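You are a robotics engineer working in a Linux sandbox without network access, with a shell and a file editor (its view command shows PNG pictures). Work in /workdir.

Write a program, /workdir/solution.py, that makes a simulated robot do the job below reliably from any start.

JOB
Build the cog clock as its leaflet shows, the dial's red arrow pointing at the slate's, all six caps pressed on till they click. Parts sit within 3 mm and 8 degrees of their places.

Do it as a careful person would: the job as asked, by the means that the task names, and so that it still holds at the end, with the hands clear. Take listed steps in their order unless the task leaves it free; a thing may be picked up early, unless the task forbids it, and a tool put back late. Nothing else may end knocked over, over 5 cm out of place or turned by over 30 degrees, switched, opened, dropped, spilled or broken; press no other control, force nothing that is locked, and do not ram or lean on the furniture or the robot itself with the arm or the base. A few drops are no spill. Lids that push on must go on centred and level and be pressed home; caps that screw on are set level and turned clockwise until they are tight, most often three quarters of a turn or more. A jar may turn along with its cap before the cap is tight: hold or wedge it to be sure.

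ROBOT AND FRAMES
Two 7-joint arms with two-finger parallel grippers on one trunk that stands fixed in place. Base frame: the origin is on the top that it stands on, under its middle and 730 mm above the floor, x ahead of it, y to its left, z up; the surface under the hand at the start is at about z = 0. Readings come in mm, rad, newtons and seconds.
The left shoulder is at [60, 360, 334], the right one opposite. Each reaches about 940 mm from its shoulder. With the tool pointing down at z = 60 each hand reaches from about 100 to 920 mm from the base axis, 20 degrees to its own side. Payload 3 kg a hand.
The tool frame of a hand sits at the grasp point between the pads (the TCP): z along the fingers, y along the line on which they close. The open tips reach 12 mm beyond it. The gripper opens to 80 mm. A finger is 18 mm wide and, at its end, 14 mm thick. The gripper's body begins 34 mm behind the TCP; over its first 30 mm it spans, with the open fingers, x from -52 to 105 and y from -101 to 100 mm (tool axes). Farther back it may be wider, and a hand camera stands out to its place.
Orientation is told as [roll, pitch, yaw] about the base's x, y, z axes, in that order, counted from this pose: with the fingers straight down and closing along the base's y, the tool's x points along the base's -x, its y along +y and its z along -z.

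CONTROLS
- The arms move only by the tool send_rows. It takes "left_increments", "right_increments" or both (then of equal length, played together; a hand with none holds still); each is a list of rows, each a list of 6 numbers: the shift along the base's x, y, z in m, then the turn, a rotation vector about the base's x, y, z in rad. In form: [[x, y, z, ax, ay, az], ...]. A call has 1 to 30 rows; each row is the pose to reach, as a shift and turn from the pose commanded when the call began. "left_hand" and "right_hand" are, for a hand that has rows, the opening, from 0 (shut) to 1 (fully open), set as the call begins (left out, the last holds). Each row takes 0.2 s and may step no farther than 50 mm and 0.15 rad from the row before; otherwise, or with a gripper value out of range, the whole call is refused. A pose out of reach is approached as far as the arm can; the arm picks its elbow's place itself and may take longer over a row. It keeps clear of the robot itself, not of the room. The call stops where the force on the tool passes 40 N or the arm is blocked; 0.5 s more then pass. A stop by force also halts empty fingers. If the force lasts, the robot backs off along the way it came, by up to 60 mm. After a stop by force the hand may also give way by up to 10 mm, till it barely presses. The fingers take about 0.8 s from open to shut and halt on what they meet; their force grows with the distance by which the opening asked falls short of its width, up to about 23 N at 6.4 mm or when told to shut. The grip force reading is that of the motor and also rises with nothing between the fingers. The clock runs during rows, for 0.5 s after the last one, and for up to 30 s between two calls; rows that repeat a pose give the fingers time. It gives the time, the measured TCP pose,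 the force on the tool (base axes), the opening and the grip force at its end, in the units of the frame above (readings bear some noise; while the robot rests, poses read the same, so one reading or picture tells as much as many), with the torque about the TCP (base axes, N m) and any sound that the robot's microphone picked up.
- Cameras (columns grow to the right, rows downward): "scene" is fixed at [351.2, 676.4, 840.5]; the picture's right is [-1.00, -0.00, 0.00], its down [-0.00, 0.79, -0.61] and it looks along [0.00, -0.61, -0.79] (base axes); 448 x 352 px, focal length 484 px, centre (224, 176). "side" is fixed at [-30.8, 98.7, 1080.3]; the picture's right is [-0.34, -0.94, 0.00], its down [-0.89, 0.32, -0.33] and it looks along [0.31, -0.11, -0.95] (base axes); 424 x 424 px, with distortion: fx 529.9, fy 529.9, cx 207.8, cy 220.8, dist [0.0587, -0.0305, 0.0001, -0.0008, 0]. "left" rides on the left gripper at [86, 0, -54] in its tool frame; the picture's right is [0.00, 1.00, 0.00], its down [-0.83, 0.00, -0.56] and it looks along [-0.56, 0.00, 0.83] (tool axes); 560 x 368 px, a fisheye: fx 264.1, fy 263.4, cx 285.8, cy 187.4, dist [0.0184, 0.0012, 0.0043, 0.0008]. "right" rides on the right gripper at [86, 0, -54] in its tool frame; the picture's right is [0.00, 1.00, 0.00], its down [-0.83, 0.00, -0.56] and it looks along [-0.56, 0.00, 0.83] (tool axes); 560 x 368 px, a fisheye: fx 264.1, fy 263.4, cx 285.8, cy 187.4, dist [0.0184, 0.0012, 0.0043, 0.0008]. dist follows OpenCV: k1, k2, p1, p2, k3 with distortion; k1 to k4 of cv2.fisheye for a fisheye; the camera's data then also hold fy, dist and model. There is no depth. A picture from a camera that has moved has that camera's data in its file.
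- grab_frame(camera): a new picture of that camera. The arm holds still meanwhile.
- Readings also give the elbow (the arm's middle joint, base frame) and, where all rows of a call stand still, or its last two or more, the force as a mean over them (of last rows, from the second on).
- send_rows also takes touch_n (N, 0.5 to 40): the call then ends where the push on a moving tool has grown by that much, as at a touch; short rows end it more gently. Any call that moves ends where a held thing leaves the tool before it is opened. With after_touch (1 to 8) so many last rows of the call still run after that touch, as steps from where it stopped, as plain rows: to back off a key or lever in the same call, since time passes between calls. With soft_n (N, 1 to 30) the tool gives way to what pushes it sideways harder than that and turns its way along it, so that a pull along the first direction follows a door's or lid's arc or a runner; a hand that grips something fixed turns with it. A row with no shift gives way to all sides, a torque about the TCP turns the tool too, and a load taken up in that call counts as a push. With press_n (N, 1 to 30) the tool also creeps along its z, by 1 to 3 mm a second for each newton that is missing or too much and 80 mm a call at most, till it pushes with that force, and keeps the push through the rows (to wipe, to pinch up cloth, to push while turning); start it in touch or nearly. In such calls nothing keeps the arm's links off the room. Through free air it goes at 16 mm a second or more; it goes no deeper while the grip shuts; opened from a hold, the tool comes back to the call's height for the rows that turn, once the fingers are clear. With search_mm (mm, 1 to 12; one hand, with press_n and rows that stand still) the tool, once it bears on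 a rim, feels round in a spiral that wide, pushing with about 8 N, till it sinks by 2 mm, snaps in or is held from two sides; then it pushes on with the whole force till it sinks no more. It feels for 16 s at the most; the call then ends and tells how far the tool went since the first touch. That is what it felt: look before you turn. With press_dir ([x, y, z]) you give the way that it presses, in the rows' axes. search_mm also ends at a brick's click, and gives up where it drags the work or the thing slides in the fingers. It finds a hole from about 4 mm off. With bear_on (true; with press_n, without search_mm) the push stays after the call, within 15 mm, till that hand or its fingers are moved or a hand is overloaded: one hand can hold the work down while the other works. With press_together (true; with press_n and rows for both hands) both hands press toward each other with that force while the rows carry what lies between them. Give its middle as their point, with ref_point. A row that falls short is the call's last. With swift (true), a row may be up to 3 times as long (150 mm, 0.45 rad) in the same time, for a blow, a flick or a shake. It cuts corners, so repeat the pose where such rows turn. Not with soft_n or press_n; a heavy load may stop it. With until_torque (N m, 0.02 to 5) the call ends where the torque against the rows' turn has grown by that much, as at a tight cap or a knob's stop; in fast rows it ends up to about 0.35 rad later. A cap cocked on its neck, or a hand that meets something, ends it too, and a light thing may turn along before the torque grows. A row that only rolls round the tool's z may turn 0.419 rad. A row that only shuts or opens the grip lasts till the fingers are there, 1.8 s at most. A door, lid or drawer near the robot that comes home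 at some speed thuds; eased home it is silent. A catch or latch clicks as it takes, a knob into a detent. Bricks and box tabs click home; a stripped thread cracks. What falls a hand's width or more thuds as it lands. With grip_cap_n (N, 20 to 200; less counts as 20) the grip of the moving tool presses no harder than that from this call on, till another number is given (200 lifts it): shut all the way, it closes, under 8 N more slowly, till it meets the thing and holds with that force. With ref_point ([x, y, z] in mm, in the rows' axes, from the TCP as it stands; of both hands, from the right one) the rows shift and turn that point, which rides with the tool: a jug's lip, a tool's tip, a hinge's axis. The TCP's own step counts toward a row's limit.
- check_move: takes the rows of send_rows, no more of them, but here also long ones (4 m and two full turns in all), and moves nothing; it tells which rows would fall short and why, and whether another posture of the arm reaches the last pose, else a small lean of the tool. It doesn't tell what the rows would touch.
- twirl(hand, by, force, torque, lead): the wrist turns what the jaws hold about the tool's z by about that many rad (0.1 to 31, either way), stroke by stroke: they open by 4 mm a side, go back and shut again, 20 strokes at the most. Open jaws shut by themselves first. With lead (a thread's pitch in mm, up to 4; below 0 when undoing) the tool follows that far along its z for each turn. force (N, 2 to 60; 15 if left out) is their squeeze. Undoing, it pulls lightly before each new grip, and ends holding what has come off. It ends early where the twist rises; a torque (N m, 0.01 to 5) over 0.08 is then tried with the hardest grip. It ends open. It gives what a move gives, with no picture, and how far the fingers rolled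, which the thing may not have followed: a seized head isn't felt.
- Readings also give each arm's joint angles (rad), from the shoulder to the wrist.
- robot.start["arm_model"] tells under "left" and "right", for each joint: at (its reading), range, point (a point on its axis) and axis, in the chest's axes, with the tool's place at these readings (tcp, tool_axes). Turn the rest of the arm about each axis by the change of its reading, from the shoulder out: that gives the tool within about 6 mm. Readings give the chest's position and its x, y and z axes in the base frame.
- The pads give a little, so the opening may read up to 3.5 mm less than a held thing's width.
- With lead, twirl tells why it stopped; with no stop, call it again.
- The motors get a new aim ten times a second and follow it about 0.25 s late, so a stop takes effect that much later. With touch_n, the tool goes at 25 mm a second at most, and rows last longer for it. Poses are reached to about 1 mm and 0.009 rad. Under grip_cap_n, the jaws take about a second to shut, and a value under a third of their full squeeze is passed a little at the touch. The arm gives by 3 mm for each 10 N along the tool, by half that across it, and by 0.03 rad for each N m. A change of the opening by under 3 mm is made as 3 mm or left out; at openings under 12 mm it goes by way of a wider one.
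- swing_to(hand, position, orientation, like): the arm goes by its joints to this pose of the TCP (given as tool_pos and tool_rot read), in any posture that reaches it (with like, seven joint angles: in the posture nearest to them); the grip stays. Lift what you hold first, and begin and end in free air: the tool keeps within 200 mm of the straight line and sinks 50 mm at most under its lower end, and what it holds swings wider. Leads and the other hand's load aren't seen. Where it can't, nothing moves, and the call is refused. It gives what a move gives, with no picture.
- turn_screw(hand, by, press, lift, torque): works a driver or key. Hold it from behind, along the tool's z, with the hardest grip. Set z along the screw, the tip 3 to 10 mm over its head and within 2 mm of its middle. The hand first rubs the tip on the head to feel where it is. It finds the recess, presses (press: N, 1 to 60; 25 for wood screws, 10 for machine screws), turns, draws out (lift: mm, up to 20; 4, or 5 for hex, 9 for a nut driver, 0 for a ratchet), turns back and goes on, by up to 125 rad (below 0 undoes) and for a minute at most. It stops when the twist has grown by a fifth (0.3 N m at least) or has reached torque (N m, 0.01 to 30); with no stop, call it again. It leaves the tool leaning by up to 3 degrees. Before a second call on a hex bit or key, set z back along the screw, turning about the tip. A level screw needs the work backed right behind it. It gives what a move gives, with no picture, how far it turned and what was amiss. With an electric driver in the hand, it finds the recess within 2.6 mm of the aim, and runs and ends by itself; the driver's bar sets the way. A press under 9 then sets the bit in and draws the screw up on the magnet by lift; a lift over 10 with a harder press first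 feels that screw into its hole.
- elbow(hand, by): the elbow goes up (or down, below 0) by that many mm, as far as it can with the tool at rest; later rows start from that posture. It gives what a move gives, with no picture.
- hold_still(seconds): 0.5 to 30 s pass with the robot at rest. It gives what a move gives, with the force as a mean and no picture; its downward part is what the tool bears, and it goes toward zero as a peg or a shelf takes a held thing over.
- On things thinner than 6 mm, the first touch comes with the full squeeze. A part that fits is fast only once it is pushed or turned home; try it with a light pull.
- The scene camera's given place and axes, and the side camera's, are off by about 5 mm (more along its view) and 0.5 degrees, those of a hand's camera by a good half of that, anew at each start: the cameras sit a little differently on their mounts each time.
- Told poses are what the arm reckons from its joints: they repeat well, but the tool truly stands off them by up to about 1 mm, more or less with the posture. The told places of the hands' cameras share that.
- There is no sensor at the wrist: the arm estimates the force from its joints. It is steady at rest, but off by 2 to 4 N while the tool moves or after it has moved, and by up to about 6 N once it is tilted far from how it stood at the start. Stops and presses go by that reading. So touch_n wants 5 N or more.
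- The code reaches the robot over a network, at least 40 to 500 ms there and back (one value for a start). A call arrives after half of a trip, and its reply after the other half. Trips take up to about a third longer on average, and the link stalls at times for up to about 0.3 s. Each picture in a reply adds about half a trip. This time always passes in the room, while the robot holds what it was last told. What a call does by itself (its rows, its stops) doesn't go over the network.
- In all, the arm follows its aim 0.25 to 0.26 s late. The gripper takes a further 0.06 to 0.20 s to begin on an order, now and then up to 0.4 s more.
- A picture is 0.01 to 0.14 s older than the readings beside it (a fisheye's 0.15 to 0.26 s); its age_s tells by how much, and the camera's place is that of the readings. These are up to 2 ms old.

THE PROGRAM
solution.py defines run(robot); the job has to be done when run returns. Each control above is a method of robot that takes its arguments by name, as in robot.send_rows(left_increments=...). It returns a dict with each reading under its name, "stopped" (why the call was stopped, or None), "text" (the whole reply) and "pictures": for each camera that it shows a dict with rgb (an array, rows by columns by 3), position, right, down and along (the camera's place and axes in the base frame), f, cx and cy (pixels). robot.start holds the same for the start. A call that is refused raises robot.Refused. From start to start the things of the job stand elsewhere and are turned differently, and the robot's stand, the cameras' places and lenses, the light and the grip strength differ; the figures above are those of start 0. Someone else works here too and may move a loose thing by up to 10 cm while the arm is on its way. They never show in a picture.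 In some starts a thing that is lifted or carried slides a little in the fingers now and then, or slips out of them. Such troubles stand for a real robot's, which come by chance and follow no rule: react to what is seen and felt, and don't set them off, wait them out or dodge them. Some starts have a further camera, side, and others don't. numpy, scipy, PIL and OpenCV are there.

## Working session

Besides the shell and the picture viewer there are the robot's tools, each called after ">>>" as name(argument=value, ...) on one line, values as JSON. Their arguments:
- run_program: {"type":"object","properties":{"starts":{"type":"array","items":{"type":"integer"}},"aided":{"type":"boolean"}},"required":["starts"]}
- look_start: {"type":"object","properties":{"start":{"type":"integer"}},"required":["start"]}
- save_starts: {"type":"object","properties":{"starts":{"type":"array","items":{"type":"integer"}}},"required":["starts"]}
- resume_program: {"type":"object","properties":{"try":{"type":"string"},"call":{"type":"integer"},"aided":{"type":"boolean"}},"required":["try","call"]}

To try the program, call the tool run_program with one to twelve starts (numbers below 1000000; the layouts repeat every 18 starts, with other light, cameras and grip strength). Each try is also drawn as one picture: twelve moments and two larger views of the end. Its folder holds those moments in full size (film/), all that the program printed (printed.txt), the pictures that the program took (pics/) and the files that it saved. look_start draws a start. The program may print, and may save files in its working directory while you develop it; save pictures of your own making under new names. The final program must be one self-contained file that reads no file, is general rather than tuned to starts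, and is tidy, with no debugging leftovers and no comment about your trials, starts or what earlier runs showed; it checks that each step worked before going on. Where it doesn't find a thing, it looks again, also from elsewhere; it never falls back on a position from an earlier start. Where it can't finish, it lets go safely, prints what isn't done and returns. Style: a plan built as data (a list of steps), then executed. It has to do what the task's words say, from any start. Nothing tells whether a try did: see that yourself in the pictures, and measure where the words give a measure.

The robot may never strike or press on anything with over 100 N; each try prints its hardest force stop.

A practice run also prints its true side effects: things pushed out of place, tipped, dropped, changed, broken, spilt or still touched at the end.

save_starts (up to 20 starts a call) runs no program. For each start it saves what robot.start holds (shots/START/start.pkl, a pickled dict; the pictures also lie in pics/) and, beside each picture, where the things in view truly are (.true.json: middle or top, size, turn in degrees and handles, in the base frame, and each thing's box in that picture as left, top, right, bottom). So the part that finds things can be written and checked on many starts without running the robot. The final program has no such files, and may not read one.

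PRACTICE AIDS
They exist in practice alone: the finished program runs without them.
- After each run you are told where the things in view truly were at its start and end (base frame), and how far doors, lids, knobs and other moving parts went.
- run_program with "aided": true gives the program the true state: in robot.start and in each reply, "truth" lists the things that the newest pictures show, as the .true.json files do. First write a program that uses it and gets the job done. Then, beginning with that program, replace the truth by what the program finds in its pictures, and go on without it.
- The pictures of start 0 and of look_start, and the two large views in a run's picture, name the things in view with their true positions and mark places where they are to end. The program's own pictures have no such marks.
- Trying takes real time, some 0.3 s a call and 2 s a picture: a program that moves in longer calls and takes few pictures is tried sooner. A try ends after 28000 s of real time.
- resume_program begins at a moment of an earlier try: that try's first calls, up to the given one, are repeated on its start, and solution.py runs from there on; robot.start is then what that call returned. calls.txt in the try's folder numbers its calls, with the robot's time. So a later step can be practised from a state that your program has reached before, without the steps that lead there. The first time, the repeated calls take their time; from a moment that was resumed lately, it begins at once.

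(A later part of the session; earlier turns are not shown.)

```bash
cd /workdir && cat dev/src/55_recognition.py dev/src/60_room.py dev/src/65_grasps.py
```

```text
# ---------------------------------------------------------------- telling parts and their poses


def resting_turns(kind):
    """The rotations at which the round body of a part may rest on level ground."""
    if kind in DISCS:
        yaws = np.arange(0, kind.period, 12) if kind.family == "wheel" else [0]
        return [turn(Z, yaw) @ turn(X, flip) for yaw in yaws for flip in (0, 180)]
    lying = [turn(Z, yaw) @ turn(X, 90) for yaw in range(0, 360 if kind.family == "cap" else 180, 20)]
    return [np.eye(3), *lying] + [turn(X, 180)] * (kind.family == "cap")


def settled(kind, rot, middle, ground):
    """The pose at which a part, turned so and with its hub over the middle, touches the ground."""
    pose = Pose(middle - rot @ kind.core, rot)
    hull = pose @ kind.hull
    return pose.shifted(Z * np.max(ground(hull) - hull[:, 2]))


def part_fit(kind, pose, views, ways, blockers=(), play=0.8, doubt=0.0):
    return Fit(kind.shape, pose, views, ways, blockers, None if kind.family == "dial" else kind.colour, play, doubt)


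def body_fits(scene, kind, spot, views):
    """The best fits of a part without its blade: flat on each level nearby, or leaning on a step between two."""
    middle = spot.middle
    around = middle + np.c_[np.vstack([circle(kind.reach + 6), circle(spot.spread)]), np.zeros(48)]
    levels, uphill = np.unique(scene.ground(around)), (around - middle).T @ scene.ground(around)
    body = replace(kind, shape=hub(kind.hub, kind.height), hull=drum(kind.hub, 0, kind.height)) if kind.family == "hand" else kind
    flat = [(settled(body, rot, middle, lambda _: level), FLAT, 0.02 * (rot[2, 2] < 0.9)) for level in levels for rot in resting_turns(kind)]
    leans = [turn(np.cross(uphill, Z), degrees) for degrees in ((10, 20) if kind in DISCS else (15, 30, 45)) if len(levels) > 1]
    leaning = [(settled(body, lean @ rot, middle, lambda _: level), FREE, 0.05) 
               for level in levels[:-1] for lean in leans for rot in resting_turns(kind) if rot[2, 2] > 0 or kind in SMALL]
    fits = [part_fit(body, pose, views, ways, scene.blockers(), doubt=doubt).seek(spot.spread) for pose, ways, doubt in flat + leaning]
    return best((fit.refine(4, 3, 3, 2).judge() for fit in best(fits, 12)), 4)


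def spun_fits(kind, fit):
    """The best fits of a dial or hand among all its turns about the axis that a fit has found."""
    flips = [np.eye(3)] + [turn(X, 180)] * (kind.family == "hand")
    poses = [fit.pose.turned(fit.pose.rot @ turn(Z, yaw) @ flip @ fit.pose.rot.T, fit.pose @ kind.core) for yaw in range(0, 360, 6) for flip in flips]
    fits = best((part_fit(kind, pose, fit.views[-1:], fit.ways, fit.blockers).judge(2.5) for pose in poses), 3)
    return [part_fit(kind, spun.pose, fit.views, fit.ways, fit.blockers, doubt=fit.doubt).refine(5, 4, 3, 2).judge() for spun in fits]


def convincing(kind, fit):
    return fit.share > (0.27 if kind.colour.dark else 0.38)


def recognise(scene, kinds, spot, views):
    """The loose part that the views show at the spot, or None."""
    found = []
    for kind in scene.unseated(kinds):
        fits = body_fits(scene, kind, spot, views)
        if kind.period == 360:
            fits = [spun for fit in fits[:2] for spun in spun_fits(kind, fit)]
        fits += [part_fit(kind, fit.pose, views, FREE, fit.blockers, doubt=0.05).refine(5, 4, 3, 3, 2, 2).judge() for fit in best(fits, 3)]
        for fit in fits:
            part = Part(kind, fit.pose)
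            apart = all(np.linalg.norm(part.middle - other.middle) > 8 for other in scene.built)
            sunk = np.max(scene.ground(part.hull, -4) - part.hull[:, 2], initial=0)
            if convincing(kind, fit) and apart and sunk < 4:
                found.append((fit.net, part.carried(Pose(sunk * Z))))
    return max(found, key=lambda entry: entry[0])[1].head_up() if found else None


# ---------------------------------------------------------------- keeping clear

ALOFT = 160.0
OPENING = 27
SLACK = 0.02
GATES = {side: Pose([410, 200 * sign, 230], TOOL_DOWN) for side, sign in SIDES.items()}
PARKED = {side: Pose([340, 390 * sign, 430], TOOL_DOWN) for side, sign in SIDES.items()}


def hand_boxes(opening, berth=0.0):
    """The fingers and the body of the hand, the body widened by the berth."""
    return np.array(finger_boxes(opening) + [(low - berth * (X + Y), high + berth * (X + Y)) for low, high in BODY_BOXES])


def boxes_gaps(boxes, points):
    """How far each point lies outside all of the boxes."""
    beyond = np.maximum(boxes[:, 0] - points[:, None], points[:, None] - boxes[:, 1])
    return (np.linalg.norm(np.maximum(beyond, 0), axis=-1) + np.minimum(beyond.max(axis=-1), 0)).min(axis=1)


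def box_points(boxes, spacing):
    """Points along the edges of boxes."""
    points = []
    for low, high in boxes:
        lattice = np.array(list(product(*(np.linspace(a, b, int((b - a) / spacing) + 2) for a, b in zip(low, high)))))
        points.append(lattice[((lattice == low) | (lattice == high)).sum(axis=1) >= 2])
    return np.vstack(points)


@cache
def hand_points(opening):
    return box_points(hand_boxes(opening), 45)


def placed(poses, points):
    """The points as each of the poses carries them."""
    return np.einsum("nij,kj->nki", [pose.rot for pose in poses], points) + np.array([pose.pos for pose in poses])[:, None]


def solids_gap(solids, points):
    return np.min([solid.distance(pose.inv @ points) for solid, pose in solids], axis=0)


def outline_points(pose, half):
    corners = np.c_[half * [[1, 1], [-1, 1], [-1, -1], [1, -1]], [0] * 4]
    return pose @ np.vstack([np.linspace(a, b, int(np.linalg.norm(b - a) / 6)) for a, b in zip(corners, np.roll(corners, 1, axis=0))])


class Room:
    """What a hand has to keep clear of: the ground, walls and leaflet, and things as points with margins."""

    def __init__(self, scene, aim=None, ignored=None):
        self.ground = scene.ground
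        face = np.array([-np.sin(np.radians(LEAFLET_LEAN)), 0, np.cos(np.radians(LEAFLET_LEAN))])
        low, high = scene.leaflet_span
        leaflet = Solid([face, Z, -Y, Y], [6 * face, LEAFLET_TOP * Z, (low - 10) * Y, (high + 10) * Y])
        walls = [Solid([Y], [scene.table_low[1] * Y]), Solid([-X], [scene.table_high[0] * X])]
        self.solids = [(leaflet, scene.leaflet)] + [(wall, scene.board) for wall in walls]
        pins = np.vstack([np.linspace([x, y, 0], [x, y, height], height // 4) for x, y, height in PINS.values()])
        clouds = [(outline_points(scene.board, scene.board_half + 1), 0), (outline_points(scene.slate, SLATE_HALF + 1), 0),
                  (scene.slate @ (pins - 2.5 * Z), 2.5), *((part.hull, 0) for part in scene.built),
                  *((thing.hull, 0 if thing is aim else 1.5) for thing in scene.loose if thing is not ignored)]
        self.points = np.vstack([points for points, _ in clouds])
        self.margins = np.concatenate([[margin] * len(points) for points, margin in clouds])

    def floor_gaps(self, poses, points):
        """For each pose: how far the points that it carries stay above the ground."""
        points = placed(poses, points)
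        return (points[..., 2] - self.ground(points, 1.5)).min(axis=1)

    def wall_gaps(self, poses, balls):
        """For each pose: how far the hand and the balls of the arm stay from the walls and the leaflet; fingers may come nearer."""
        hand = (solids_gap(self.solids, placed(poses, hand_points(80))) + 12 * (hand_points(80)[:, 2] > -30)).min(axis=1)
        return np.minimum(hand, (solids_gap(self.solids, balls) - Linkage.RADII).min(axis=1))

    def arm_gap(self, arm, pose):
        """How far the arm stays from the board and the things, with its hand at the pose."""
        balls = arm.linkage.balls(arm.linkage.solve([pose])[0])[0]
        return np.min(np.minimum(cdist(balls, self.points).min(axis=1), balls[:, 2] - BOARD_TOP) - Linkage.RADII)

    def thing_gap(self, pose, boxes, frame=Pose(), limit=25.0):
        """How far boxes, given in a frame on the tool, stay from the things."""
        points = (pose @ frame).inv @ self.points
        near = np.all((points > boxes[:, 0].min(axis=0) - limit) & (points < boxes[:, 1].max(axis=0) + limit), axis=1)
        return (boxes_gaps(boxes, points[near]) - self.margins[near]).min(initial=limit)

    def gap(self, poses, opening, load=None):
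        """How far the hand, and the load in it, stay from the ground and the things in all of these poses."""
        gaps = [self.floor_gaps(poses, hand_points(opening)).min()] + [self.thing_gap(pose, hand_boxes(opening, 4)) for pose in poses]
        if load:
            box = np.array([[load.kind.hull.min(axis=0), load.kind.hull.max(axis=0)]])
            gaps += [self.floor_gaps(poses, load.hull[::5]).min()] + [self.thing_gap(pose, box, load.pose) for pose in poses]
        return min(gaps)

    def clear_way(self, poses, opening, margin, _arm=None):
        """The poses if the hand keeps the margin in all of them, else None."""
        return poses if all(self.gap([pose], opening) > margin for pose in reversed(poses)) else None

    def can_slide(self, part, shift):
        """Whether a small part can slide so far and come no nearer to a thing or an edge."""
        gaps = cdist(np.linspace(part.middle, part.middle + shift, 21)[:, :2], self.points[:, :2]).min(axis=1)
        return gaps.min() >= min(gaps[0] - 0.5, part.kind.hub + 6)

    def space_at(self, point):
        """A measure of how well a hand gets at a part there: by its distance from things and edges, and from what is tall."""
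        near = np.linalg.norm((self.points - point)[:, :2], axis=1).min()
        return min(near, 28) + 0.2 * min(solids_gap(ROBOT_BLOCKERS + self.solids, point), 150)

    def passable(self, arm, way):
        """Whether the hand and its load keep well clear of the ground and the things on this way."""
        return self.gap([way[0], *in_steps(way[0], way, 12, 6)], round(arm.opening), arm.load) > 8


def body_gaps(arm, poses, postures):
    """For each pose: how much room the hand and the arm have to spare from the post, the pedestals and the other shoulder.

    Round each pedestal the robot keeps a berth of its own for the hand. The post is drawn too large, so a lack counts less there.
    """
    hand, balls = placed(poses, hand_points(OPENING)), arm.linkage.balls(postures)
    points, radii = np.hstack([hand, balls]), np.r_[[0] * hand.shape[1], Linkage.RADII]
    shoulder = np.linalg.norm(np.maximum(np.abs(points - arm.linkage.points[0] * [1, -1, 1]) - 70 * Y, 0), axis=2) - 58 - radii - 14
    post = solids_gap(POST, points) - radii - 14
    berth = np.hypot(hand[..., 0] - 60, np.abs(hand[..., 1]) - 360) - np.interp(hand[..., 2], (10, 45, 150, 200), (88, 101, 101, 90))
    return np.hstack([shoulder, np.maximum(post, 0.3 * post), berth, 2 * solids_gap(PEDESTALS, hand) - 14,
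                      solids_gap(PEDESTALS, balls[:, 4:]) - Linkage.RADII[4:]]).min(axis=1)


def within_reach(arm, room, postures):
    """Whether the arm, passing these postures, keeps its elbow up and stays off its limits, the robot's body and the walls.

    It may leave a tight place, but not go farther into it.
    """
    poses, slack, swivel = arm.linkage.poses(postures), arm.linkage.slack(postures), np.abs(postures[:, 2])
    body = body_gaps(arm, poses, postures)
    walls = room.wall_gaps(poses, arm.linkage.balls(postures)) if room else [np.inf]
    return (slack.min() >= np.clip(slack[0] - 0.003, 0, SLACK) and swivel.max() < max(0.9, swivel[0] + 0.2)
            and min(body) > min(5, body[0]) - 2 and min(walls) > min(6, walls[0]) - 2)


def strain(arm, room, poses):
    """For each pose: a cost that grows as the arm nears its limits, a straight wrist, the robot or the walls; infinite past them.

    Reaching round behind the post costs, too.
    """
    postures, slack = arm.linkage.solve(poses)
    body, walls = body_gaps(arm, poses, postures), room.wall_gaps(poses, arm.linkage.balls(postures))
    cost = (np.interp(slack, (0, 0.12, 0.28), (100, 19, 0)) + np.interp(postures[:, 5], (0.2, 0.45), (15, 0))
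            + np.interp(body, (-8, 4, 20), (100, 16, 0)) + np.interp(postures[:, 0], (1.5, 1.7), (0, 100)) + np.maximum(30 - walls, 0))
    return np.where((slack > SLACK) & (body > -8) & (walls > 8), cost, np.inf)


def between(*postures):
    """The postures passed while the joints go evenly from one to the next."""
    return np.vstack([np.linspace(a, b, int(np.abs(b - a).max() / 0.1) + 2) for a, b in zip(postures, postures[1:])])


def crossings(arm, goal):
    """Ways to the goal as the joints would swing: directly, with both ends drawn away from the robot, and by the middle."""
    leave, enter = (pose.shifted(X * max(0, np.interp(pose.pos[1] * SIDES[arm.side], (130, 300), (300, 380)) - pose.pos[0]))
                    for pose in (arm.aim, goal))
    end, first, last, middle = arm.linkage.solve([goal, leave, enter, Pose([400, 100 * SIDES[arm.side], 220], TOOL_DOWN)])[0]
    first[6] = arm.posture[6] + wrap(first[6] - arm.posture[6], 2 * np.pi)
    middle[6] = (first[6] + last[6]) / 2
    for start, via, finish in (arm.aim, [arm.posture, end], goal), (leave, [first, last], enter), (leave, [first, middle, last], enter):
        yield [arm.aim, *in_steps(arm.aim, [start, *arm.linkage.poses(between(*via))[1:-1], finish, goal], 50, 10)]


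def low_ways(arm, room, goal, then):
    """Free ways to the goal and on, each as low as it can be: up to some height, by a ramp or straight, across, and down."""
    for across, (rise, slope) in product(crossings(arm, goal), ((15, 0.5), (15, 100), (0, 0.3))):
        run = np.cumsum([0] + [np.linalg.norm((b.pos - a.pos)[:2]) for a, b in zip(across, across[1:])])
        line = np.linspace(arm.aim.pos[2], goal.pos[2], len(across))
        ceiling = np.minimum(line[0] + rise + slope * (run + 3), line[-1] + 15 + max(slope, 0.5) * (run[-1] - run + 3))
        for floor in [0] + [height for height in (50, 70, 90, 110, 130, 160, 200, 260) if height > line.min()]:
            way = [Pose([*pose.pos[:2], z], pose.rot) for pose, z in zip(across, np.minimum(np.maximum(line, floor), ceiling))]
            if room is None or room.passable(arm, way):
                if within_reach(arm, room, arm.linkage.track(arm.posture, in_steps(arm.aim, [*way, goal, *then], 40, 10))):
                    yield way
                    break


def ways_up(arm, room, pose, posture):
    """Free ways from the pose and posture up to where the arm can swing to its gate, each with the posture that it ends in.

    Last come those that leave it to the robot to get round its own post, unless the elbow could meet a wall meanwhile.
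    """
    climb, roundabout = max(ALOFT - pose.pos[2], 0), []
    tops = [pose.shifted(share * (GATES[arm.side].pos - pose.pos) * (X + Y) + climb * Z) for share in (0, 0.2, 0.4, 0.6, 0.8)]
    costs, gate = strain(arm, room, tops) + 2 * np.arange(len(tops)), arm.linkage.solve([GATES[arm.side]])[0][0]
    for i, rise in product(np.argsort(costs), (15, 45, ALOFT, 0)):
        start, corner = (pose.shifted(min(height, rise, climb) * Z) for height in (15, ALOFT))
        way = [start, *in_steps(start, [corner, tops[i]], 40, 10)]
        if np.isfinite(costs[i]) and (i or rise == 15):
            postures = arm.linkage.track(posture, way)
            if within_reach(arm, room, postures) and room.passable(arm, way):
                if within_reach(arm, room, between(postures[-1], gate)):
                    yield way, postures[-1]
                else:
                    roundabout.append((way, postures[-1]))
    if solids_gap(room.solids, arm.linkage.points[1]) > Linkage.ELBOW_REACH:
        yield from roundabout
# ---------------------------------------------------------------- ways to hold a part

OFFSETS = (0, -13, 13, -26, 26)
LEANS = (-34, -30, -22, -12, 0, 15, 30, 40, 46, 50, 53, 56)
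PITCH_RANGE = (-33, 52)
TOPPLING = 68
UNSTEADY = 1000


@cache
def hub_places(kind, pitch, sideways):
    """Places between the pads for the middle of the hub, at this pitch of the tool to its axis, as (cost, place)."""
    line = np.linspace(-kind.core, kind.core, 41) @ tool_rot(0, pitch)
    places = []
    for x, z in product((-8, -6, -3, 0, 3, 6, 8) if sideways else (0,), np.arange(-3.5, 23, 1.5 if sideways else 1)):
        points = line + [x, 0, z]
        covered = (np.abs(points[:, 0]) < 8.5) & (np.abs(points[:, 2] - 3) < 9)
        length = covered.mean() * kind.height
        if length > 3.5:
            places.append((2 * max(0, 7 - length) + 0.5 * abs(x) + 0.2 * np.linalg.norm(line[covered].mean(axis=0)), np.array([x, 0, z])))
    return sorted(places, key=lambda entry: entry[0])


def approaches(part, pitches, aligned, spacing=15):
    """Spins about the part's axis, and pitches to it, for fingers that close across the hub about level.

    The given pitches count from the part's axis if aligned, else from the vertical.
    """
    down = part.pose.rot.T @ -Z
    for spin in bearing(down) + np.arange(0, 360, spacing):
        x, y, z = turn(Z, -spin) @ down
        if abs(y) < 0.52:
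            yield from ((spin, round(pitch + (not aligned) * np.degrees(np.arctan2(-x, -z))), pitch) for pitch in pitches)


def holds(room, part, spin, pitch, sideways):
    """Tool poses with the hub between the pads that are clear of the ground and of the part's brim, as (cost, pose)."""
    kind, rot = part.kind, part.pose.rot @ tool_rot(spin, pitch)
    places = hub_places(kind, pitch, sideways)
    poses = [looking(part.middle, rot, place) for _, place in places]
    fingers = np.array(finger_boxes(2 * kind.hub) + finger_boxes(OPENING))
    for (cost, _), pose, floor in zip(places, poses, room.floor_gaps(poses, hand_points(OPENING))):
        if floor > 1 and boxes_gaps(fingers, (pose.inv @ part.pose) @ kind.brim).min(initial=9) > 1.2:
            yield cost + max(0, 2.4 - floor), pose


def steady_holds(room, part, spacing):
    """For each turn of the tool: the holds from which the part can be put down steadily, as nearly upright as may be."""
    for spin, pitch, lean in approaches(part, LEANS, False, spacing):
        choices = [(cost + 0.05 * abs(lean) + set_down(part.carried(pose.inv))[0], pose) for cost, pose in holds(room, part, spin, pitch, True)]
        yield [choice for choice in choices if choice[0] < UNSTEADY]


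def pinches(room, part, spacing):
    """For each turn of the tool: poses from which the fingers shut on a small part anyhow, swinging it round as they may."""
    places = list(product((0, -3, 3, -6, 6), [0], (6, 8.5, 11)))
    for yaw, lean in product(range(0, 360, spacing), LEANS):
        poses = [looking(part.middle, tool_rot(yaw, lean), place) for place in places]
        cost = 0.05 * abs(lean) + 0.3 * abs(wrap(angle(poses[0].rot[:, 1], part.pose.axis), 90))
        floors = room.floor_gaps(poses, hand_points(OPENING))
        yield [(cost + 2 * abs(x) + 0.5 * z, pose) for (x, _, z), pose, floor in zip(places, poses, floors) if floor > 1]


def rim_holds(room, part, spacing):
    """For each turn of the tool: holds across the rim of an overturned wheel or dial, best leaning far enough to right it."""
    chord = 0 if part.kind.reach < 38 else 32
    for yaw, (cost, lean) in product(range(0, 360, spacing), [(0, -34), (5, -30), (100, 0)]):
        grip = part.pose @ (DISC / 2 * Z) - chord * turn(Z, yaw) @ X
        poses = [looking(grip, tool_rot(yaw, lean), (0, 0, z)) for z in np.arange(3, 10)]
        floors = room.floor_gaps(poses, hand_points(80))
        yield [(cost + i, pose) for i, (pose, floor) in enumerate(zip(poses, floors)) if floor > 1]


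def strokes(room, part):
    """Level strokes with the side of the shut fingers that push a small part to where it has more room, as (cost, start, end)."""
    for yaw, side, length in product(range(0, 360, 15), (1, -1), (20, 60)):
        ahead = side * tool_rot(yaw)[:, 1]
        gain = room.space_at(part.middle + length * ahead) - room.space_at(part.middle)
        if gain > 3 and room.can_slide(part, length * ahead):
            behind = part.middle + ahead * (np.min((part.hull - part.middle) @ ahead) - 16)
            for lean in (-30, -15, 0, 25, 45):
                start = looking(behind, tool_rot(yaw, lean), (-9 * np.sin(np.radians(2 * lean)), 0, 12))
                ends = [start, start.shifted((length + 2) * ahead)]
                start, end = (pose.shifted(Z * (0.8 - room.floor_gaps(ends, hand_points(0)).min())) for pose in ends)
                overlap = part.hull[:, 2].max() - (start @ hand_points(0))[:, 2].min()
                if overlap > 1.8:
                    yield 0.1 * length + 0.05 * abs(lean) + max(0, 8 - overlap) - 2 * gain, start, end


def opening_for(part, pose):
    """How wide the fingers have to be to come down around a rim, or a hub that may lie askew or off their middle."""
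    if part.overturned:
        return round(min(2 * part.kind.reach + 11, 80))
    held = part.carried(pose.inv)
    askew = abs(held.pose.axis[1])
    width = 2 * part.kind.hub * np.sqrt(max(0, 1 - askew ** 2)) + part.kind.height * askew + 2 * abs(held.middle[1])
    return round(np.clip(width + 11, OPENING, 80))


def way_in(pose, back=30):
    return [pose.shifted(-distance * pose.axis) for distance in np.linspace(back, 0, 4)]


def grounded(load, pitch):
    """The tool at this pitch, with its load's middle over the origin, as low as it goes on level ground."""
    tool = looking(np.zeros(3), tool_rot(0, pitch), load.middle)
    return tool.shifted(Z * max(-(tool @ load.hull)[:, 2].min(), 1.5 - (tool @ hand_points(OPENING))[:, 2].min()))


def set_down(load):
    """The best way to put a load down on level ground at the origin, upright if it can be, as (cost, tool pose).

    An overturned wheel is stood on its rim, leaning so that it topples onto its foot.
    """
    kind, ways = load.kind, []
    pitch = np.degrees(np.arctan2(load.pose.axis[0], -load.pose.axis[2]))
    if kind in DISCS and 100 < pitch < 155:
        return 0, grounded(load, pitch - TOPPLING)
    tipping = np.degrees(np.arctan2(kind.hub, kind.height / 2))
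    for rest, cost in (0, 0), (90, 60), (-90, 60), (180, 0 if kind.family == "spacer" else 120):
        lying, wanted = abs(rest) == 90, wrap(pitch + rest)
        lean, tool = abs(wanted - np.clip(wanted, *PITCH_RANGE)), grounded(load, np.clip(wanted, *PITCH_RANGE))
        fall = (tool @ load.middle)[2] - (kind.hub if lying else kind.height / 2)
        steady = lean < 0.65 * (90 - tipping if lying else tipping) and fall < 5
        ways.append((cost + 0.4 * lean + 3 * fall + UNSTEADY * (not steady), tool))
    return min(ways, key=lambda way: way[0])
```

```bash
cd /workdir && cat dev/src/70_robot.py dev/src/75_handler.py
```

```text
# ---------------------------------------------------------------- moving about

# Where each camera goes to survey the table: its position, and the tool's yaw and pitch.
SURVEY = {"left": [((420, 280, 330), 0, 34), ((420, 20, 300), 0, 34), ((330, 60, 260), -46, 26), ((190, 150, 330), -90, 34)],
          "right": [((420, -330, 330), 0, 34), ((420, -90, 300), 0, 34), ((330, -100, 260), 46, 26), ((220, -170, 320), 90, 34),
                    ((220, 100, 300), 90, 26)]}


class Robot:
    """Both arms, with the scene that they work in."""

    def __init__(self, robot):
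        self.arms = [Arm(robot, side) for side in SIDES]
        self.scene = self.busy = None

    def room(self):
        return Room(self.scene) if self.scene else None

    def glide(self, arm, goal, then):
        """Goes to the goal by a low way."""
        for way in low_ways(arm, self.room(), goal, then):
            if arm.reaches([*way, goal, *then]):
                arm.follow(way[:1], way, [goal])
                return True
        return False

    def fly(self, arm, goal, then, tight=False):
        """Goes up, swings across by the joints, which also sets the elbow right, and goes down to the goal."""
        room = self.room()
        rise, top = next(ways_up(arm, room, goal, arm.linkage.solve([goal])[0][0]) if room else iter(()), (None, None))
        if not rise:
            return False
        down, across = [*rise[::-1], goal], arm.linkage.poses(between(arm.posture, top))
        if tight and not arm.reaches([*across, *down, *then]) and arm.reaches(across):
            return False
        if not (up := next((way for way, _ in islice(ways_up(arm, room, arm.aim, arm.posture), 6) if arm.reaches(way)), None)):
            return False
        arm.follow(up)
        postures = between(arm.posture, top)
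        direct = within_reach(arm, room, postures) and room.passable(arm, arm.linkage.poses(postures))
        if (direct or arm.swing_to(GATES[arm.side], tries=25)) and arm.swing_to(down[0], top, tries=3) and arm.reaches([*down, *then]):
            arm.retreat = rise if tight else []
            arm.follow(down[:-1], [goal])
            return True
        return False

    def travel(self, arm, goal, then=()):
        """Takes the hand to the goal, if there is a way there and on through the later poses. Tells whether there was."""
        if self.busy is not arm:
            self.park()
            self.busy = arm
            arm.swing_to(GATES[arm.side])
        if retreat := [pose for pose in arm.retreat if pose.pos[2] > arm.aim.pos[2]]:
            arm.move(retreat)
        arm.retreat, ends = [], [goal, *then]
        if body_gaps(arm, ends, arm.linkage.solve(ends)[0]).min() < 12:
            return self.fly(arm, goal, then, tight=True)
        low = arm.load or arm.aim.near(goal, 90, 30)
        return any(go(arm, goal, then) for go in ((self.glide, self.fly) if low else (self.fly, self.glide)))

    def park(self):
        """Takes the busy arm out of the other's way."""
        if arm := self.busy:
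            if not self.travel(arm, GATES[arm.side]):
                arm.lift(ALOFT)
                arm.swing_to(GATES[arm.side], tries=25)
            if not arm.swing_to(PARKED[arm.side]):
                raise Trouble(f"the {arm.side} arm finds no way back")
            self.busy = None

    def draw_back(self):
        """Brings the open hands up and away from wherever they stood."""
        for arm in self.arms:
            arm.move([Pose([min(arm.pose.pos[0], 450), arm.pose.pos[1], max(arm.pose.pos[2], 330)], arm.pose.rot)], **{arm.side + "_hand": 1})
            arm.swing_to(PARKED[arm.side])

    def go_to_best(self, options, arms):
        """Starts on the cheapest option that an arm can follow, and returns the arm and the option's poses.

        An option is (cost, pose, plan): the pose is about where it ends, and plan(arm) gives its poses or None.
        """
        room, ends, ranked = self.room(), [pose for _, pose, _ in options], []
        for arm in arms if options else ():
            detour = [0.03 * arm.aim.gap(end)[1] if arm is self.busy else 8 for end in ends]
            astray = [0.05 * max(0, 100 - SIDES[arm.side] * end.pos[1]) for end in ends]
            costs = strain(arm, room, ends) + detour + astray + [cost for cost, _, _ in options]
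            ranked += [(cost, plan, arm) for cost, (_, _, plan) in zip(costs, options) if np.isfinite(cost)]
        ranked.sort(key=lambda entry: entry[0])
        if ranked:
            least, _, first = ranked[0]
            ranked.sort(key=lambda entry: ((entry[0] - least) // 30, entry[2] is not first))
        plans = ((arm, plan(arm)) for _, plan, arm in ranked)
        sound = ((arm, poses) for arm, poses in plans if poses and np.isfinite(strain(arm, room, [*poses, poses[-1].shifted(25 * Z)])).all())
        for arm, poses in islice(sound, 100):
            if self.travel(arm, poses[0], poses[1:]):
                return arm, poses
        return None, None

    def survey(self):
        """Pictures of the whole table."""
        views = []
        for arm in self.arms:
            own = []
            for position, yaw, pitch in SURVEY[arm.side]:
                if self.travel(arm, looking(np.array(position), tool_rot(yaw, pitch), CAMERA_MOUNT.pos)):
                    own.append(arm.look())
            if own and not self.scene:
                arm.board_tint = commonest_tint(np.vstack([view.board_tint() for view in own]))
                for view in own:
                    view.tint -= arm.board_tint
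            views += own
        return views

    def close_look(self, point, earlier=()):
        """A picture of the point from close by, and from another side than the earlier ones."""
        room, blockers, options = self.room(), self.scene.blockers(), []
        for yaw, pitch, (cost, at) in product(range(0, 360, 20), (0, 25, 48), [(0, (10, 0, 62)), (8, (60, 0, 80)), (20, (40, 0, 135))]):
            pose = looking(point, tool_rot(yaw, pitch), at)
            eye = pose @ CAMERA_MOUNT.pos
            alike = sum(max(0, 50 - angle(eye - point, view.pose.pos - point)) for view in earlier)
            hidden = sum(solid.hides(frame.inv @ (point + np.c_[circle(9, 6), [-3] * 6]), frame.inv @ eye).mean() for solid, frame in blockers[:10])
            options.append((cost + 0.15 * pitch + alike + 40 * hidden, pose, partial(room.clear_way, [pose], 80, 10)))
        arm, _ = self.go_to_best(options, self.arms)
        if not arm:
            raise Trouble("no hand can look there")
        if arm.opening < 60:
            arm.grip(80)
        return arm.look()


# ---------------------------------------------------------------- finding, taking and putting down


class Handler(Robot):
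    """Finds loose parts, takes them up and puts them down elsewhere."""

    def __init__(self, robot):
        super().__init__(robot)
        self.pushed_from, self.missed_at = [], []

    def take_stock(self):
        views = self.survey()
        self.scene = scene = self.scene or Scene(views)
        if not scene.find_slate(views) and not scene.slate:
            self.scene = None
            raise Trouble("the slate is not in sight")
        scene.stale = False
        on_slate = [thing for thing in scene.loose if rectangle_distance(scene.slate, SLATE_HALF, thing.middle) < 0]
        scene.loose = on_slate + scene.spots(views, Grid(scene.board, scene.table_low, scene.table_high, 2.0))

    def examine(self, spot, kinds):
        """Looks at a spot from two sides, and notes the part that is there or that none is."""
        first = self.close_look(spot.middle)
        views = [first, self.close_look(spot.middle, [first])]
        part = recognise(self.scene, kinds, spot, views)
        self.scene.loose.remove(spot)
        if part:
            apart = [np.linalg.norm((part.hull - thing.middle)[:, :2], axis=1).min() > 4 for thing in self.scene.loose]
            self.scene.loose = [*compress(self.scene.loose, apart), part]
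        return part

    def find(self, kind):
        """A part of this kind: among what is known, after a new survey, at every other spot, or on the slate."""
        for round_ in range(4):
            if not self.scene or self.scene.stale or round_ in (1, 2):
                self.take_stock()
            for x, y in product((-78, 0, 78), (-42, 42)) if round_ == 3 else ():
                self.scene.expect(Part(kind, self.scene.slate @ Pose([x, y, 0])), spread=42)
            near = self.busy.aim.pos if self.busy else self.scene.slate.pos
            for thing in sorted(self.scene.loose, key=lambda t: (isinstance(t, Spot), np.linalg.norm(t.middle - near) - 1000 * t.weight)):
                if thing in self.scene.loose and (kind in thing.kinds or round_ == 2):
                    part = thing if isinstance(thing, Part) else self.examine(thing, list(dict.fromkeys([kind, *thing.kinds])))
                    if part and part.kind is kind:
                        return part
        raise Stuck(f"no {kind.name} is to be found")

    def grasps_to_shift(self, part, grips):
        """Options of taking the part by these grips so that it can be put down elsewhere.

        Where the hand can't get over a small part, the fingers open wide, and one of them sweeps it to the middle.
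        """
        def plan(poses, _arm):
            for pose in poses:
                opening = opening_for(part, pose)
                if (room.clear_way(way_in(pose), opening, 1) and solids_gap(ROBOT_BLOCKERS, pose @ hand_points(opening)).min() > 2
                        and all(rest.gap([pose], narrower) > 1 for narrower in range(OPENING, opening, 13))):
                    return way_in(pose)
            return None

        room, rest = Room(self.scene, part), Room(self.scene, ignored=part)
        hemmed_in = part.kind in SMALL and solids_gap(ROBOT_BLOCKERS, part.middle) < 120
        for choices in filter(None, grips(room, part, 5 if hemmed_in else 15)):
            for offset in OFFSETS if hemmed_in else [0]:
                ranked = sorted(choices, key=lambda choice: choice[0] + bool(offset) * choice[1].pos[2])[:10]
                sweep = offset * ranked[0][1].rot[:, 1]
                if rest.can_slide(part, sweep):
                    poses = [pose.shifted(sweep) for _, pose in ranked]
                    yield ranked[0][0] + 5 * abs(offset) ** 0.5, poses[0], partial(plan, poses)

    def take(self, part, options):
        """Takes the part up by the best of the options. Returns the arm that holds it, or None if none will do."""
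        arm, way = self.go_to_best(list(options), self.arms)
        if not arm:
            return None
        kind, scene, opening = part.kind, self.scene, opening_for(part, way[-1])
        arm.grip(opening)
        fit = part_fit(kind, part.pose, [arm.look()], freedom([3 * X, 3 * Y], [2 * Z]), scene.blockers(), play=0).seek(4).refine(3, 2, 2).judge()
        self.debug_take(arm, part, fit)
        scene.loose.remove(part)
        scene.loose.append(spot := Spot([kind], part.middle, part.hull, 2.0))
        if fit.share > 0.25:
            part = Part(kind, fit.pose)
        elif all(np.linalg.norm(place - part.middle) > 5 for place in self.missed_at[-1:]):
            self.missed_at.append(part.middle)
            raise Trouble(f"the {kind.name} does not show where it was")
        way = [pose.shifted((part.middle - spot.middle) * (X + Y)) for pose in way]
        arm.move(way[:1])
        if not any(arm.move(way[-1:], stride=4, touch_n=8) or arm.pose.near(way[-1], 1.5, 3) for _ in range(2)):
            arm.move(way[:1])
            raise Trouble(f"the fingers met something on their way to the {kind.name}")
        arm.grip(0)
        held = part.carried(arm.pose.inv)
        across = arm.opening > 35 if part.overturned else abs(arm.opening - 2 * kind.hub + 1) < 2
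        if not across and (arm.opening < SHUT or abs(held.pose.axis[1]) < 0.1 or kind in DISCS):
            arm.grip(opening)
            arm.move(way[:1])
            raise Trouble(f"the fingers did not close squarely on the {kind.name}")
        scene.loose.remove(spot)
        squared = swing(held.pose.axis, held.pose.axis * (X + Z if across else Y))
        arm.load = Part(kind, held.pose.turned(squared, held.middle).shifted(-held.middle * Y))
        tops = [top[2] for top in scene.slate @ list(PINS.values()) if np.linalg.norm((top - part.middle)[:2]) < kind.reach]
        arm.lift(arm.aim.pos[2] + max([25, *(top + 10 - part.pose.pos[2] for top in tops)]))
        return arm

    def free_places(self, kind, near):
        """Points on level ground with room around them for a part and for the fingers, as (cost, point)."""
        scene = self.scene
        points = Grid(scene.board, scene.table_low, scene.table_high, 20.0).points.reshape(-1, 3)
        points[:, 2] = scene.ground(points)
        around = points[:, None] + np.c_[circle(kind.reach + 30, 12), np.zeros(12)]
        points = points[np.all(scene.open_ground(around) & (scene.ground(around) == around[..., 2]), axis=1)]
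        things = self.room().points
        space = np.array([np.linalg.norm((things - point)[:, :2], axis=1).min() for point in points]) - kind.reach
        awkward = np.max([280 - points[:, 0], points[:, 0] - 500, 260 - solids_gap(PEDESTALS, points), 0 * space], axis=0)
        costs = 0.02 * np.linalg.norm(points - near, axis=1) + 0.5 * np.maximum(60 - space, 0) + 0.2 * awkward
        return [(costs[i], points[i]) for i in np.argsort(costs)[:40] if space[i] > 15]

    def put_aside(self, arm):
        """Puts the load down at a free place, upright if it can be."""
        def plan(end, _arm):
            return room.clear_way([end.shifted(25 * Z), end], opening, 1) if room.arm_gap(arm, end) > 8 else None

        room, load, (_, tool), opening = self.room(), arm.load, set_down(arm.load), round(min(arm.opening + 20, 80))
        options = []
        for (cost, point), yaw in product(self.free_places(load.kind, arm.aim.pos), range(0, 360, 30)):
            end = Pose(point, turn(Z, yaw)) @ tool
            options.append((cost, end, partial(plan, end)))
        _, way = self.go_to_best(options, [arm])
        if not way:
            raise Trouble(f"there is no place to put the {load.kind.name} down")
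        arm.sink(way[-1].pos[2] - 0.5, 7, 2.5)
        part = load.carried(arm.pose)
        self.scene.expect(part, spread=12 if part.pose.tilt < 45 else 30)
        arm.let_go(opening)
        arm.move([way_in(arm.aim.shifted(10 * Z), max(35, load.kind.reach + 15))[0]], stride=12)

    def shift(self, part):
        """Puts the part at a free place. Tells whether a hand could get at it."""
        for grips in [rim_holds] if part.overturned else [steady_holds] if part.kind in DISCS else [steady_holds, pinches]:
            if arm := self.take(part, self.grasps_to_shift(part, grips)):
                self.put_aside(arm)
                return True
        return False

    def push(self, part):
        """Pushes a small part out of a tight place, by a stroke not yet tried. Tells whether a hand could get behind it."""
        def plan(start, end, _arm):
            clear = room.clear_way(way_in(start), 0, 0.5) and rest.clear_way(in_steps(start, [end], 10, 90), 0, 0.5)
            return clear and [way_in(start)[0], start, end]

        room, rest = Room(self.scene, part), Room(self.scene, ignored=part)
        options = [(cost, start, partial(plan, start, end)) for cost, start, end in strokes(rest, part)
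                   if not any(start.near(earlier, 6, 20) for earlier in self.pushed_from)]
        arm, way = self.go_to_best(options, self.arms)
        if arm:
            above, start, end = way
            self.pushed_from.append(start)
            arm.grip(0)
            if arm.move([start], stride=4, touch_n=8) or arm.pose.near(start, 1.5, 3):
                arm.move([end], stride=4, touch_n=12)
            self.scene.loose.remove(part)
            self.scene.expect(part.carried(Pose((arm.pose.pos - start.pos) * (X + Y))), spread=25)
            arm.move([arm.aim.shifted(above.pos - start.pos)], stride=12)
        return bool(arm)

    def make_room(self, part):
        """Clears away the nearest neighbour of the part that a hand can get at."""
        def distance(thing):
            return np.linalg.norm(thing.hull - part.middle, axis=1).min()

        for thing in sorted(self.scene.loose, key=distance):
            if thing is not part and thing in self.scene.loose and distance(thing) < 140:
                neighbour = thing if isinstance(thing, Part) else self.examine(thing, thing.kinds)
                if not neighbour or self.shift(neighbour):
                    return
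        raise Stuck(f"no hand can get at the {part.kind.name}")
```

```bash
cd /workdir && cat dev/src/80_builder.py dev/src/90_plan.py; cat dev/x_flip.py dev/t_stock.py dev/pics.py
```

```text
# ---------------------------------------------------------------- building

HOVER = 8.0

# From one picture a pin's distance is less sure than its direction, so further tries go nearer and farther by so many mm.
NUDGES = (0, -1, 1, 0, -2, 2, -3, 3)


@dataclass(frozen=True)
class Step:
    """A part, the pin that it goes on, and its turn from the slate's arrow, anticlockwise in degrees."""
    part: str
    pin: str
    yaw: float = 0.0

    @property
    def kind(self):
        return KINDS[self.part]


class Builder(Handler):
    """Puts parts on their pins."""

    def place_of(self, step):
        """The step's part at its place, in the slate's frame."""
        x, y, _ = PINS[step.pin]
        below = sum(part.kind.height for part in self.scene.seated if np.hypot(*(part.pose.pos[:2] - (x, y))) < 1)
        return Part(step.kind, Pose([x, y, below], turn(Z, step.yaw)))

    def depth_of(self, step):
        """How far the step's part goes down its pin."""
        return PINS[step.pin][2] - self.place_of(step).pose.pos[2]

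    def seatings(self, step, load):
        """The tool's ways down the pin with this load, one for each turn at which the part looks the same."""
        place = self.scene.slate @ self.place_of(step).pose
        ends = [place @ Pose(rot=turn(Z, yaw)) @ load.pose.inv for yaw in np.arange(0, 360, step.kind.period or 15)]
        return [[end.shifted(Z * (self.depth_of(step) + HOVER)), end] for end in ends]

    def can_seat(self, arm, room, step, load):
        ways = self.seatings(step, load)
        costs = strain(arm, room, [way[-1] for way in ways])
        return any(cost < 25 and room.clear_way(way, OPENING, 1.5) for cost, way in zip(costs, ways))

    def grasps_to_seat(self, part, step):
        """Options of taking the part so that it can go straight onto its pin."""
        def plan(choices, arm):
            ways = (room.clear_way(way_in(pose), OPENING, 1) for _, pose in choices)
            return next((way for way in ways if way and self.can_seat(arm, room, step, part.carried(way[-1].inv))), None)

        room = Room(self.scene, part)
        if part.pose.tilt < (30 if part.kind in DISCS else 6):
            for spin, pitch, _ in approaches(part, (0, 12, -12, 25), aligned=True):
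                if choices := sorted(holds(room, part, spin, pitch, sideways=False), key=lambda choice: choice[0]):
                    yield choices[0][0] + 0.6 * abs(pitch), choices[0][1], partial(plan, choices)

    def check_load(self, arm, view, knocked):
        """Sees how the load sits in the fingers: as it was gripped, or slid, or tipped."""
        kind, tool = arm.load.kind, view.tool
        pose, (x, y, z) = tool @ arm.load.pose, tool.rot.T
        spin = [3 * pose.axis] if kind.period else []
        firm = part_fit(kind, pose, [view], freedom([2 * x, 0.5 * y, 0.4 * z], [0.5 * y, *spin]), play=0).refine(5, 4, 3, 2, 2).judge()
        tips = (-14, 0, 14) if firm.share < (0.5 if knocked else 0.28) else (0,)
        guesses = [pose.turned(turn(y, degrees), tool.pos + 8 * z).shifted(-sunk * Z) for degrees in tips for sunk in (0, 3)]
        ways = freedom([3 * x, 0.5 * y, 3 * z], [(0.5 + 0.7 * max(tips)) * y, *spin])
        slid = best_fit([part_fit(kind, guess, [view], ways, play=0, doubt=0.06) for guess in guesses], 6, 5, 4, 3, 2, 2)
        fit = slid if slid.net > firm.net + 12 else firm
        self.debug_load(arm, view, firm, slid, fit)
        if fit.share > 0.2:
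            arm.load = Part(kind, tool.inv @ fit.pose)

    def check_slate(self, view, part):
        """The slate's pose as this view has it, with the part in front. Its place on the board is brought up to date."""
        scene = self.scene
        blockers = [(solid, other.pose) for other in [*scene.built, part] for solid in other.kind.shape.solids]
        rough = best_fit([Fit(SLATE, scene.slate.turned(turn(Z, yaw)), [view], FLAT, blockers).seek(8) for yaw in (-2, 0, 2)], 6, 4, 3)
        fit = Fit(SLATE, rough.pose, [view], freedom([3 * X, 3 * Y, Z], [0.4 * X, 0.4 * Y, Z]), blockers).refine(4, 3, 2, 2).judge()
        self.debug_slate(view, fit)
        if fit.share < 0.3:
            scene.stale = True
            raise Trouble("the slate is no longer where it was")
        scene.slate = Pose([*fit.pose.pos[:2], SLATE_TOP], turn(Z, fit.pose.yaw))
        return fit.pose

    def take_aim(self, arm, step, knocked):
        """Lines the load up over its pin by eye. Returns the tool's pose at the foot of the pin."""
        for _ in range(3):
            view = arm.look()
            self.check_load(arm, view, knocked)
            sight = self.check_slate(view, arm.load.carried(view.tool)) @ PINS[step.pin] - view.pose.pos
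            top = self.scene.slate @ PINS[step.pin]
            error = view.pose.pos + sight * (top - view.pose.pos)[2] / sight[2] - top
            above, end = (pose.shifted(error) for pose in min(self.seatings(step, arm.load), key=lambda way: arm.aim.gap(way[0])[1]))
            if self.room().gap([end], OPENING) < -0.5:
                raise Trouble(f"the {step.part} has slid too far in the fingers")
            if arm.aim.near(above, 5, 4):
                break
            arm.follow([above])
        return end

    def seat(self, arm, step):
        """Threads the load onto its pin, lowers it and lets go. Returns how far above its place it was let go."""
        room = self.room()
        options = [(cost, way[-1], partial(room.clear_way, way, OPENING, margin))
                   for margin, cost in ((1.5, 0), (0, 30)) for way in self.seatings(step, arm.load)]
        if not self.go_to_best(options, [arm])[0]:
            raise Trouble(f"the {step.part} can't be brought to its pin as it is held")
        for misses, nudge in enumerate(NUDGES):
            end = self.take_aim(arm, step, knocked=misses > 0)
            brink = end.pos[2] + self.depth_of(step)
            arm.settle(Pose([*(end.pos + nudge * end.rot[:, 0])[:2], brink + 3], end.rot))
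            self.debug_brink(arm, end, nudge)
            entered = any(arm.sink(brink - 4.5, 10, 0.6) < 1.2 for _ in range(2))
            self.debug_entry(arm, end, brink, entered)
            if entered:
                break
            arm.load = arm.load.carried(Pose(max(0, arm.pose.pos[2] - brink) * -Z @ arm.pose.rot))
            arm.lift(max(brink, arm.pose.pos[2]) + HOVER)
        else:
            raise Trouble(f"the {step.part} does not go onto its pin")
        for _ in range(2):
            if arm.pose.pos[2] > end.pos[2] + 5:
                arm.sink(end.pos[2] + 3, 12, 3)
        short = arm.sink(end.pos[2] - 1, 8, 0.6) - 1
        arm.let_go(OPENING)
        arm.lift(brink + HOVER + 10)
        return short

    def press_home(self, cap):
        """Presses on a cap with the shut fingers, harder each time, till it clicks."""
        room, options = Room(self.scene, cap), []
        for yaw, pitch in product(range(0, 360, 15), (0, 10)):
            pose = looking(cap.pose @ (cap.kind.height * Z), tool_rot(yaw, pitch), (0, 0, 12))
            options.append((pitch, pose, partial(room.clear_way, [pose.shifted(25 * Z), pose.shifted(4 * Z)], OPENING, 1)))
        arm, way = self.go_to_best(options, [self.busy])
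        if arm:
            arm.grip(0)
            arm.follow(way)
            for force in (20, 28, 35):
                if CLICK not in arm.sounds:
                    arm.sink(way[-1].pos[2] - 18, force, 0.8)
            arm.lift(way[0].pos[2])
            arm.grip(OPENING)

    def inspect(self, part, view, raised):
        """How well the view shows the part on its pin, and by how many mm too high and degrees turned it sits."""
        scene, kind = self.scene, replace(part.kind, colour=replace(part.kind.colour, margin=0.3))
        place = scene.slate.inv @ part.pose
        seen = self.check_slate(view, part) @ place
        ways = freedom([0.4 * X, 0.4 * Y, 3 * Z], [8 * Z] if kind.period else [])
        straight, *turned = ([part_fit(kind, seen.turned(turn(Z, yaw)).shifted(height * Z), [view], ways, scene.blockers(), play=0)
                              for height in np.arange(0, max(raised, 0) + 2, 4)] for yaw in np.arange(0, kind.period or 1, 12))
        fit = best_fit(straight, 6, 4, 3, 2, 2)
        for guess in best((guess.judge(2.5) for guess in chain(*turned)), 3):
            if guess.refine(6, 4, 3, 2, 2).judge().net > fit.net + 15:
                fit = guess
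        self.debug_confirm(kind, view, seen, fit)
        return fit.share, (fit.pose.pos - seen.pos)[2], wrap(fit.pose.yaw - seen.yaw, kind.period or 360)

    def confirm(self, arm, step, raised):
        """Sees that the part sits at its place, and that a cap has clicked."""
        scene, place, is_cap = self.scene, self.place_of(step), step.kind.family == "cap"
        scene.loose.append(part := place.carried(scene.slate))
        if not (is_cap and CLICK in arm.sounds):
            view = arm.look()
            share, high, turned = self.inspect(part, view, raised)
            if share < 0.35 or high > 2 or abs(turned) > 5:
                share, high, turned = max((share, high, turned), self.inspect(part, self.close_look(part.middle, [view]), raised))
            if share < 0.24:
                scene.loose.remove(part)
                scene.expect(part, spread=35)
                raise Trouble(f"the {step.part} is not on its pin")
            part.pose = (scene.slate @ place.pose).turned(turn(Z, turned)).shifted(max(high, 0) * Z)
            if not is_cap and (high > 2 or abs(turned) > 5):
                raise Trouble(f"the {step.part} does not sit right")
        for _ in range(2):
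            if is_cap and not self.clicked():
                self.press_home(part)
        if is_cap and not self.clicked():
            raise Stuck(f"the cap on the {step.pin} pin does not click")
        scene.loose.remove(part)
        scene.seated.append(place)

    def clicked(self):
        return any(CLICK in arm.sounds for arm in self.arms)

    def clear_hand(self):
        """Lifts the busy hand, and puts down what it holds."""
        if arm := self.busy:
            arm.lift(arm.aim.pos[2] + 20)
            if arm.load:
                self.put_aside(arm)

    def attempt(self, step):
        """Seats the step's part, or first puts it where it can be taken for that. Tells whether it is seated."""
        part = self.find(step.kind)
        if arm := self.take(part, self.grasps_to_seat(part, step)):
            for other in self.arms:
                other.sounds = ""
            self.confirm(arm, step, self.seat(arm, step))
            return True
        if not (self.shift(part) or step.kind in SMALL and self.push(part)):
            self.make_room(part)
        return False

    def carry_out(self, step):
        troubled = False
        for _ in range(14):
            try:
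                if troubled:
                    self.clear_hand()
                troubled = False
                if self.attempt(step):
                    return
            except Trouble as trouble:
                print(f"{step.part}: {trouble}"); log("  TROUBLE", trouble)
                troubled = True
                if isinstance(trouble, Slip):
                    self.scene.expect(trouble.part, spread=40)
        raise Stuck(f"the {step.part} could not be put on the {step.pin} pin")

    def lay_down(self):
        """Lowers a load that found no free place till it rests on what is below, and lets go of it."""
        if (arm := self.busy) and arm.load:
            height = arm.aim.pos[2]
            arm.sink(0, 7, 2.5)
            arm.let_go(OPENING)
            arm.lift(height)

    def retire(self):
        """Leaves the hands empty and clear of the work."""
        for action in (self.clear_hand, self.lay_down, self.park):
            try:
                action()
            except Trouble as trouble:
                print(f"While leaving: {trouble}.")


# ---------------------------------------------------------------- the leaflet's steps

PLAN = [
    Step("big steel wheel", "lower right"),
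    Step("big brass wheel", "upper left"),
    Step("tall spacer", "centre"),
    Step("middle spacer", "upper right"),
    Step("short spacer", "left"),
    Step("short spacer", "right"),
    Step("teal wheel", "right"),
    Step("copper wheel", "left"),
    Step("small brass wheel", "upper right"),
    Step("cap", "lower right"),
    Step("cap", "upper left"),
    Step("cap", "left"),
    Step("cap", "right"),
    Step("cap", "upper right"),
    Step("dial", "centre"),
    Step("hour hand", "centre", 57.5),
    Step("minute hand", "centre", -60),
    Step("cap", "centre"),
]


def run(robot):
    builder, undone = Builder(robot), list(PLAN)
    try:
        builder.draw_back()
        while undone:
            builder.carry_out(undone[0])
            del undone[0]
    except (Stuck, Trouble) as reason:
        print(f"Stopping: {reason}.")
    builder.retire()
    for step in undone:
        print(f"Not done: the {step.part} on the {step.pin} pin.")
    if not undone:
        print("The clock is built.")
def run(robot):
    b=Builder(robot); b.step=PLAN[0]; b.draw_back(); b.take_stock(); sc=b.scene; G=globals(); real=set_down
    odd=robot.start['left_tool_pos'][0]; names=['dial','big brass wheel','teal wheel'] if sc.slate.pos[1]>-25 else ['small brass wheel','big steel wheel','dial']
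    def leaning(room,part,spacing):
        for spin,pitch,lean in approaches(part,(-34,-30,-22),False,spacing):
            yield [(cost+5*(lean+34),pose) for cost,pose in holds(room,part,spin,pitch,True)]
    for name in names:
        try:
            part=b.find(KINDS[name]); arm=b.take(part,b.grasps_to_shift(part,leaning))
            G['set_down']=lambda load:(0,grounded(load,88).shifted(14*Z))
            b.put_aside(arm)
        except (Trouble,Stuck) as e: log('TROUBLE flip',e); G['set_down']=real; b.clear_hand()
        G['set_down']=real
    b.take_stock(); log([(s.kinds[0].name,r1(s.middle)) for s in sc.loose if s.kinds[0] in DISCS]); log([(t['name'],t['centre'],t['tilt']) for t in b.spy.truth if 'wheel' in t['name'] or 'dial' in t['name']])
    for name in names:
        log('STEP',b.spy.n,name)
        for _ in range(4):
            try:
                part=b.find(KINDS[name])
                if not part.overturned: break
                if not b.shift(part): b.make_room(part)
            except Trouble as e: log('TROUBLE',e); b.clear_hand()
            except Stuck as e: log('STUCK',e); break
    b.retire()
from t_reach import *
import glob,cv2
def files(d): return sorted((f[:-4] for f in glob.glob(f'{d}/pics/*.png') if '/000_' not in f),key=lambda f:int(f.split('/')[-1].split('_')[0]))
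def load(d,nums,rec=None):
    R=pickle.load(open(d+'/rec.pkl','rb')); cams=R[-1]['cams']; F=files(d); V=[]
    for n in nums:
        f=F[n-1]; side=f.split('_')[-1]; p=data.pic(f); v=View(p,80,Pose(cams[side][0],CAMERA_MOUNT.rot)); v.tint-=cams[side][1]; v.rgb=p['rgb']; V.append(v)
    return V
if __name__=='__main__':
    d='/workdir/runs/023_start4'; V=load(d,range(1,9)); sc=Scene(V); sc.find_slate(V); print([f.split('/')[-1] for f in files(d)[:10]])
    for nums in (range(1,9),range(65,74)):
        V=load(d,nums); grid=Grid(sc.board,sc.table_low,sc.table_high,2.0); print([ (s.kinds[0].name[:9],*s.middle[:2].round()) for s in sc.spots(V,grid) if s.kinds[0] in DISCS or s.middle[0]>400])
        pts=grid.at_height(17); t=blend([rectified(v,pts) for v in V])[...,:2]; r=np.linalg.norm(pts[...,:2]-[442,-215],axis=2); ring=np.abs(r-21.5)<2
        print(np.round(100*np.percentile(t[ring],[10,50,90],axis=0)).tolist(),TEAL.likeness(t[ring]).mean(),TEAL.likeness(t[np.abs(r-31.5)<2]).mean())
import sys,cv2,numpy as np,glob
# pics.py dir n n n ... : contact sheet of the program's pictures (rotated so that the fingers are at the top)
d=sys.argv[1]; ims=[]
for n in sys.argv[2:]:
    f=sorted((f for f in glob.glob(f'{d}/pics/*.png') if '/000_' not in f),key=lambda f:int(f.split('/')[-1].split('_')[0]))[int(n)-1]; im=cv2.imread(f); im=(255*(im/255.)**0.75).astype(np.uint8)
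    cv2.putText(im,f.split('/')[-1],(4,16),0,0.5,(0,255,255),1,cv2.LINE_AA); ims.append(im)
c=min(3,len(ims))
while len(ims)%c: ims.append(ims[0]*0)
cv2.imwrite('/workdir/view/a.png',np.vstack([np.hstack(ims[i:i+c]) for i in range(0,len(ims),c)]))
```

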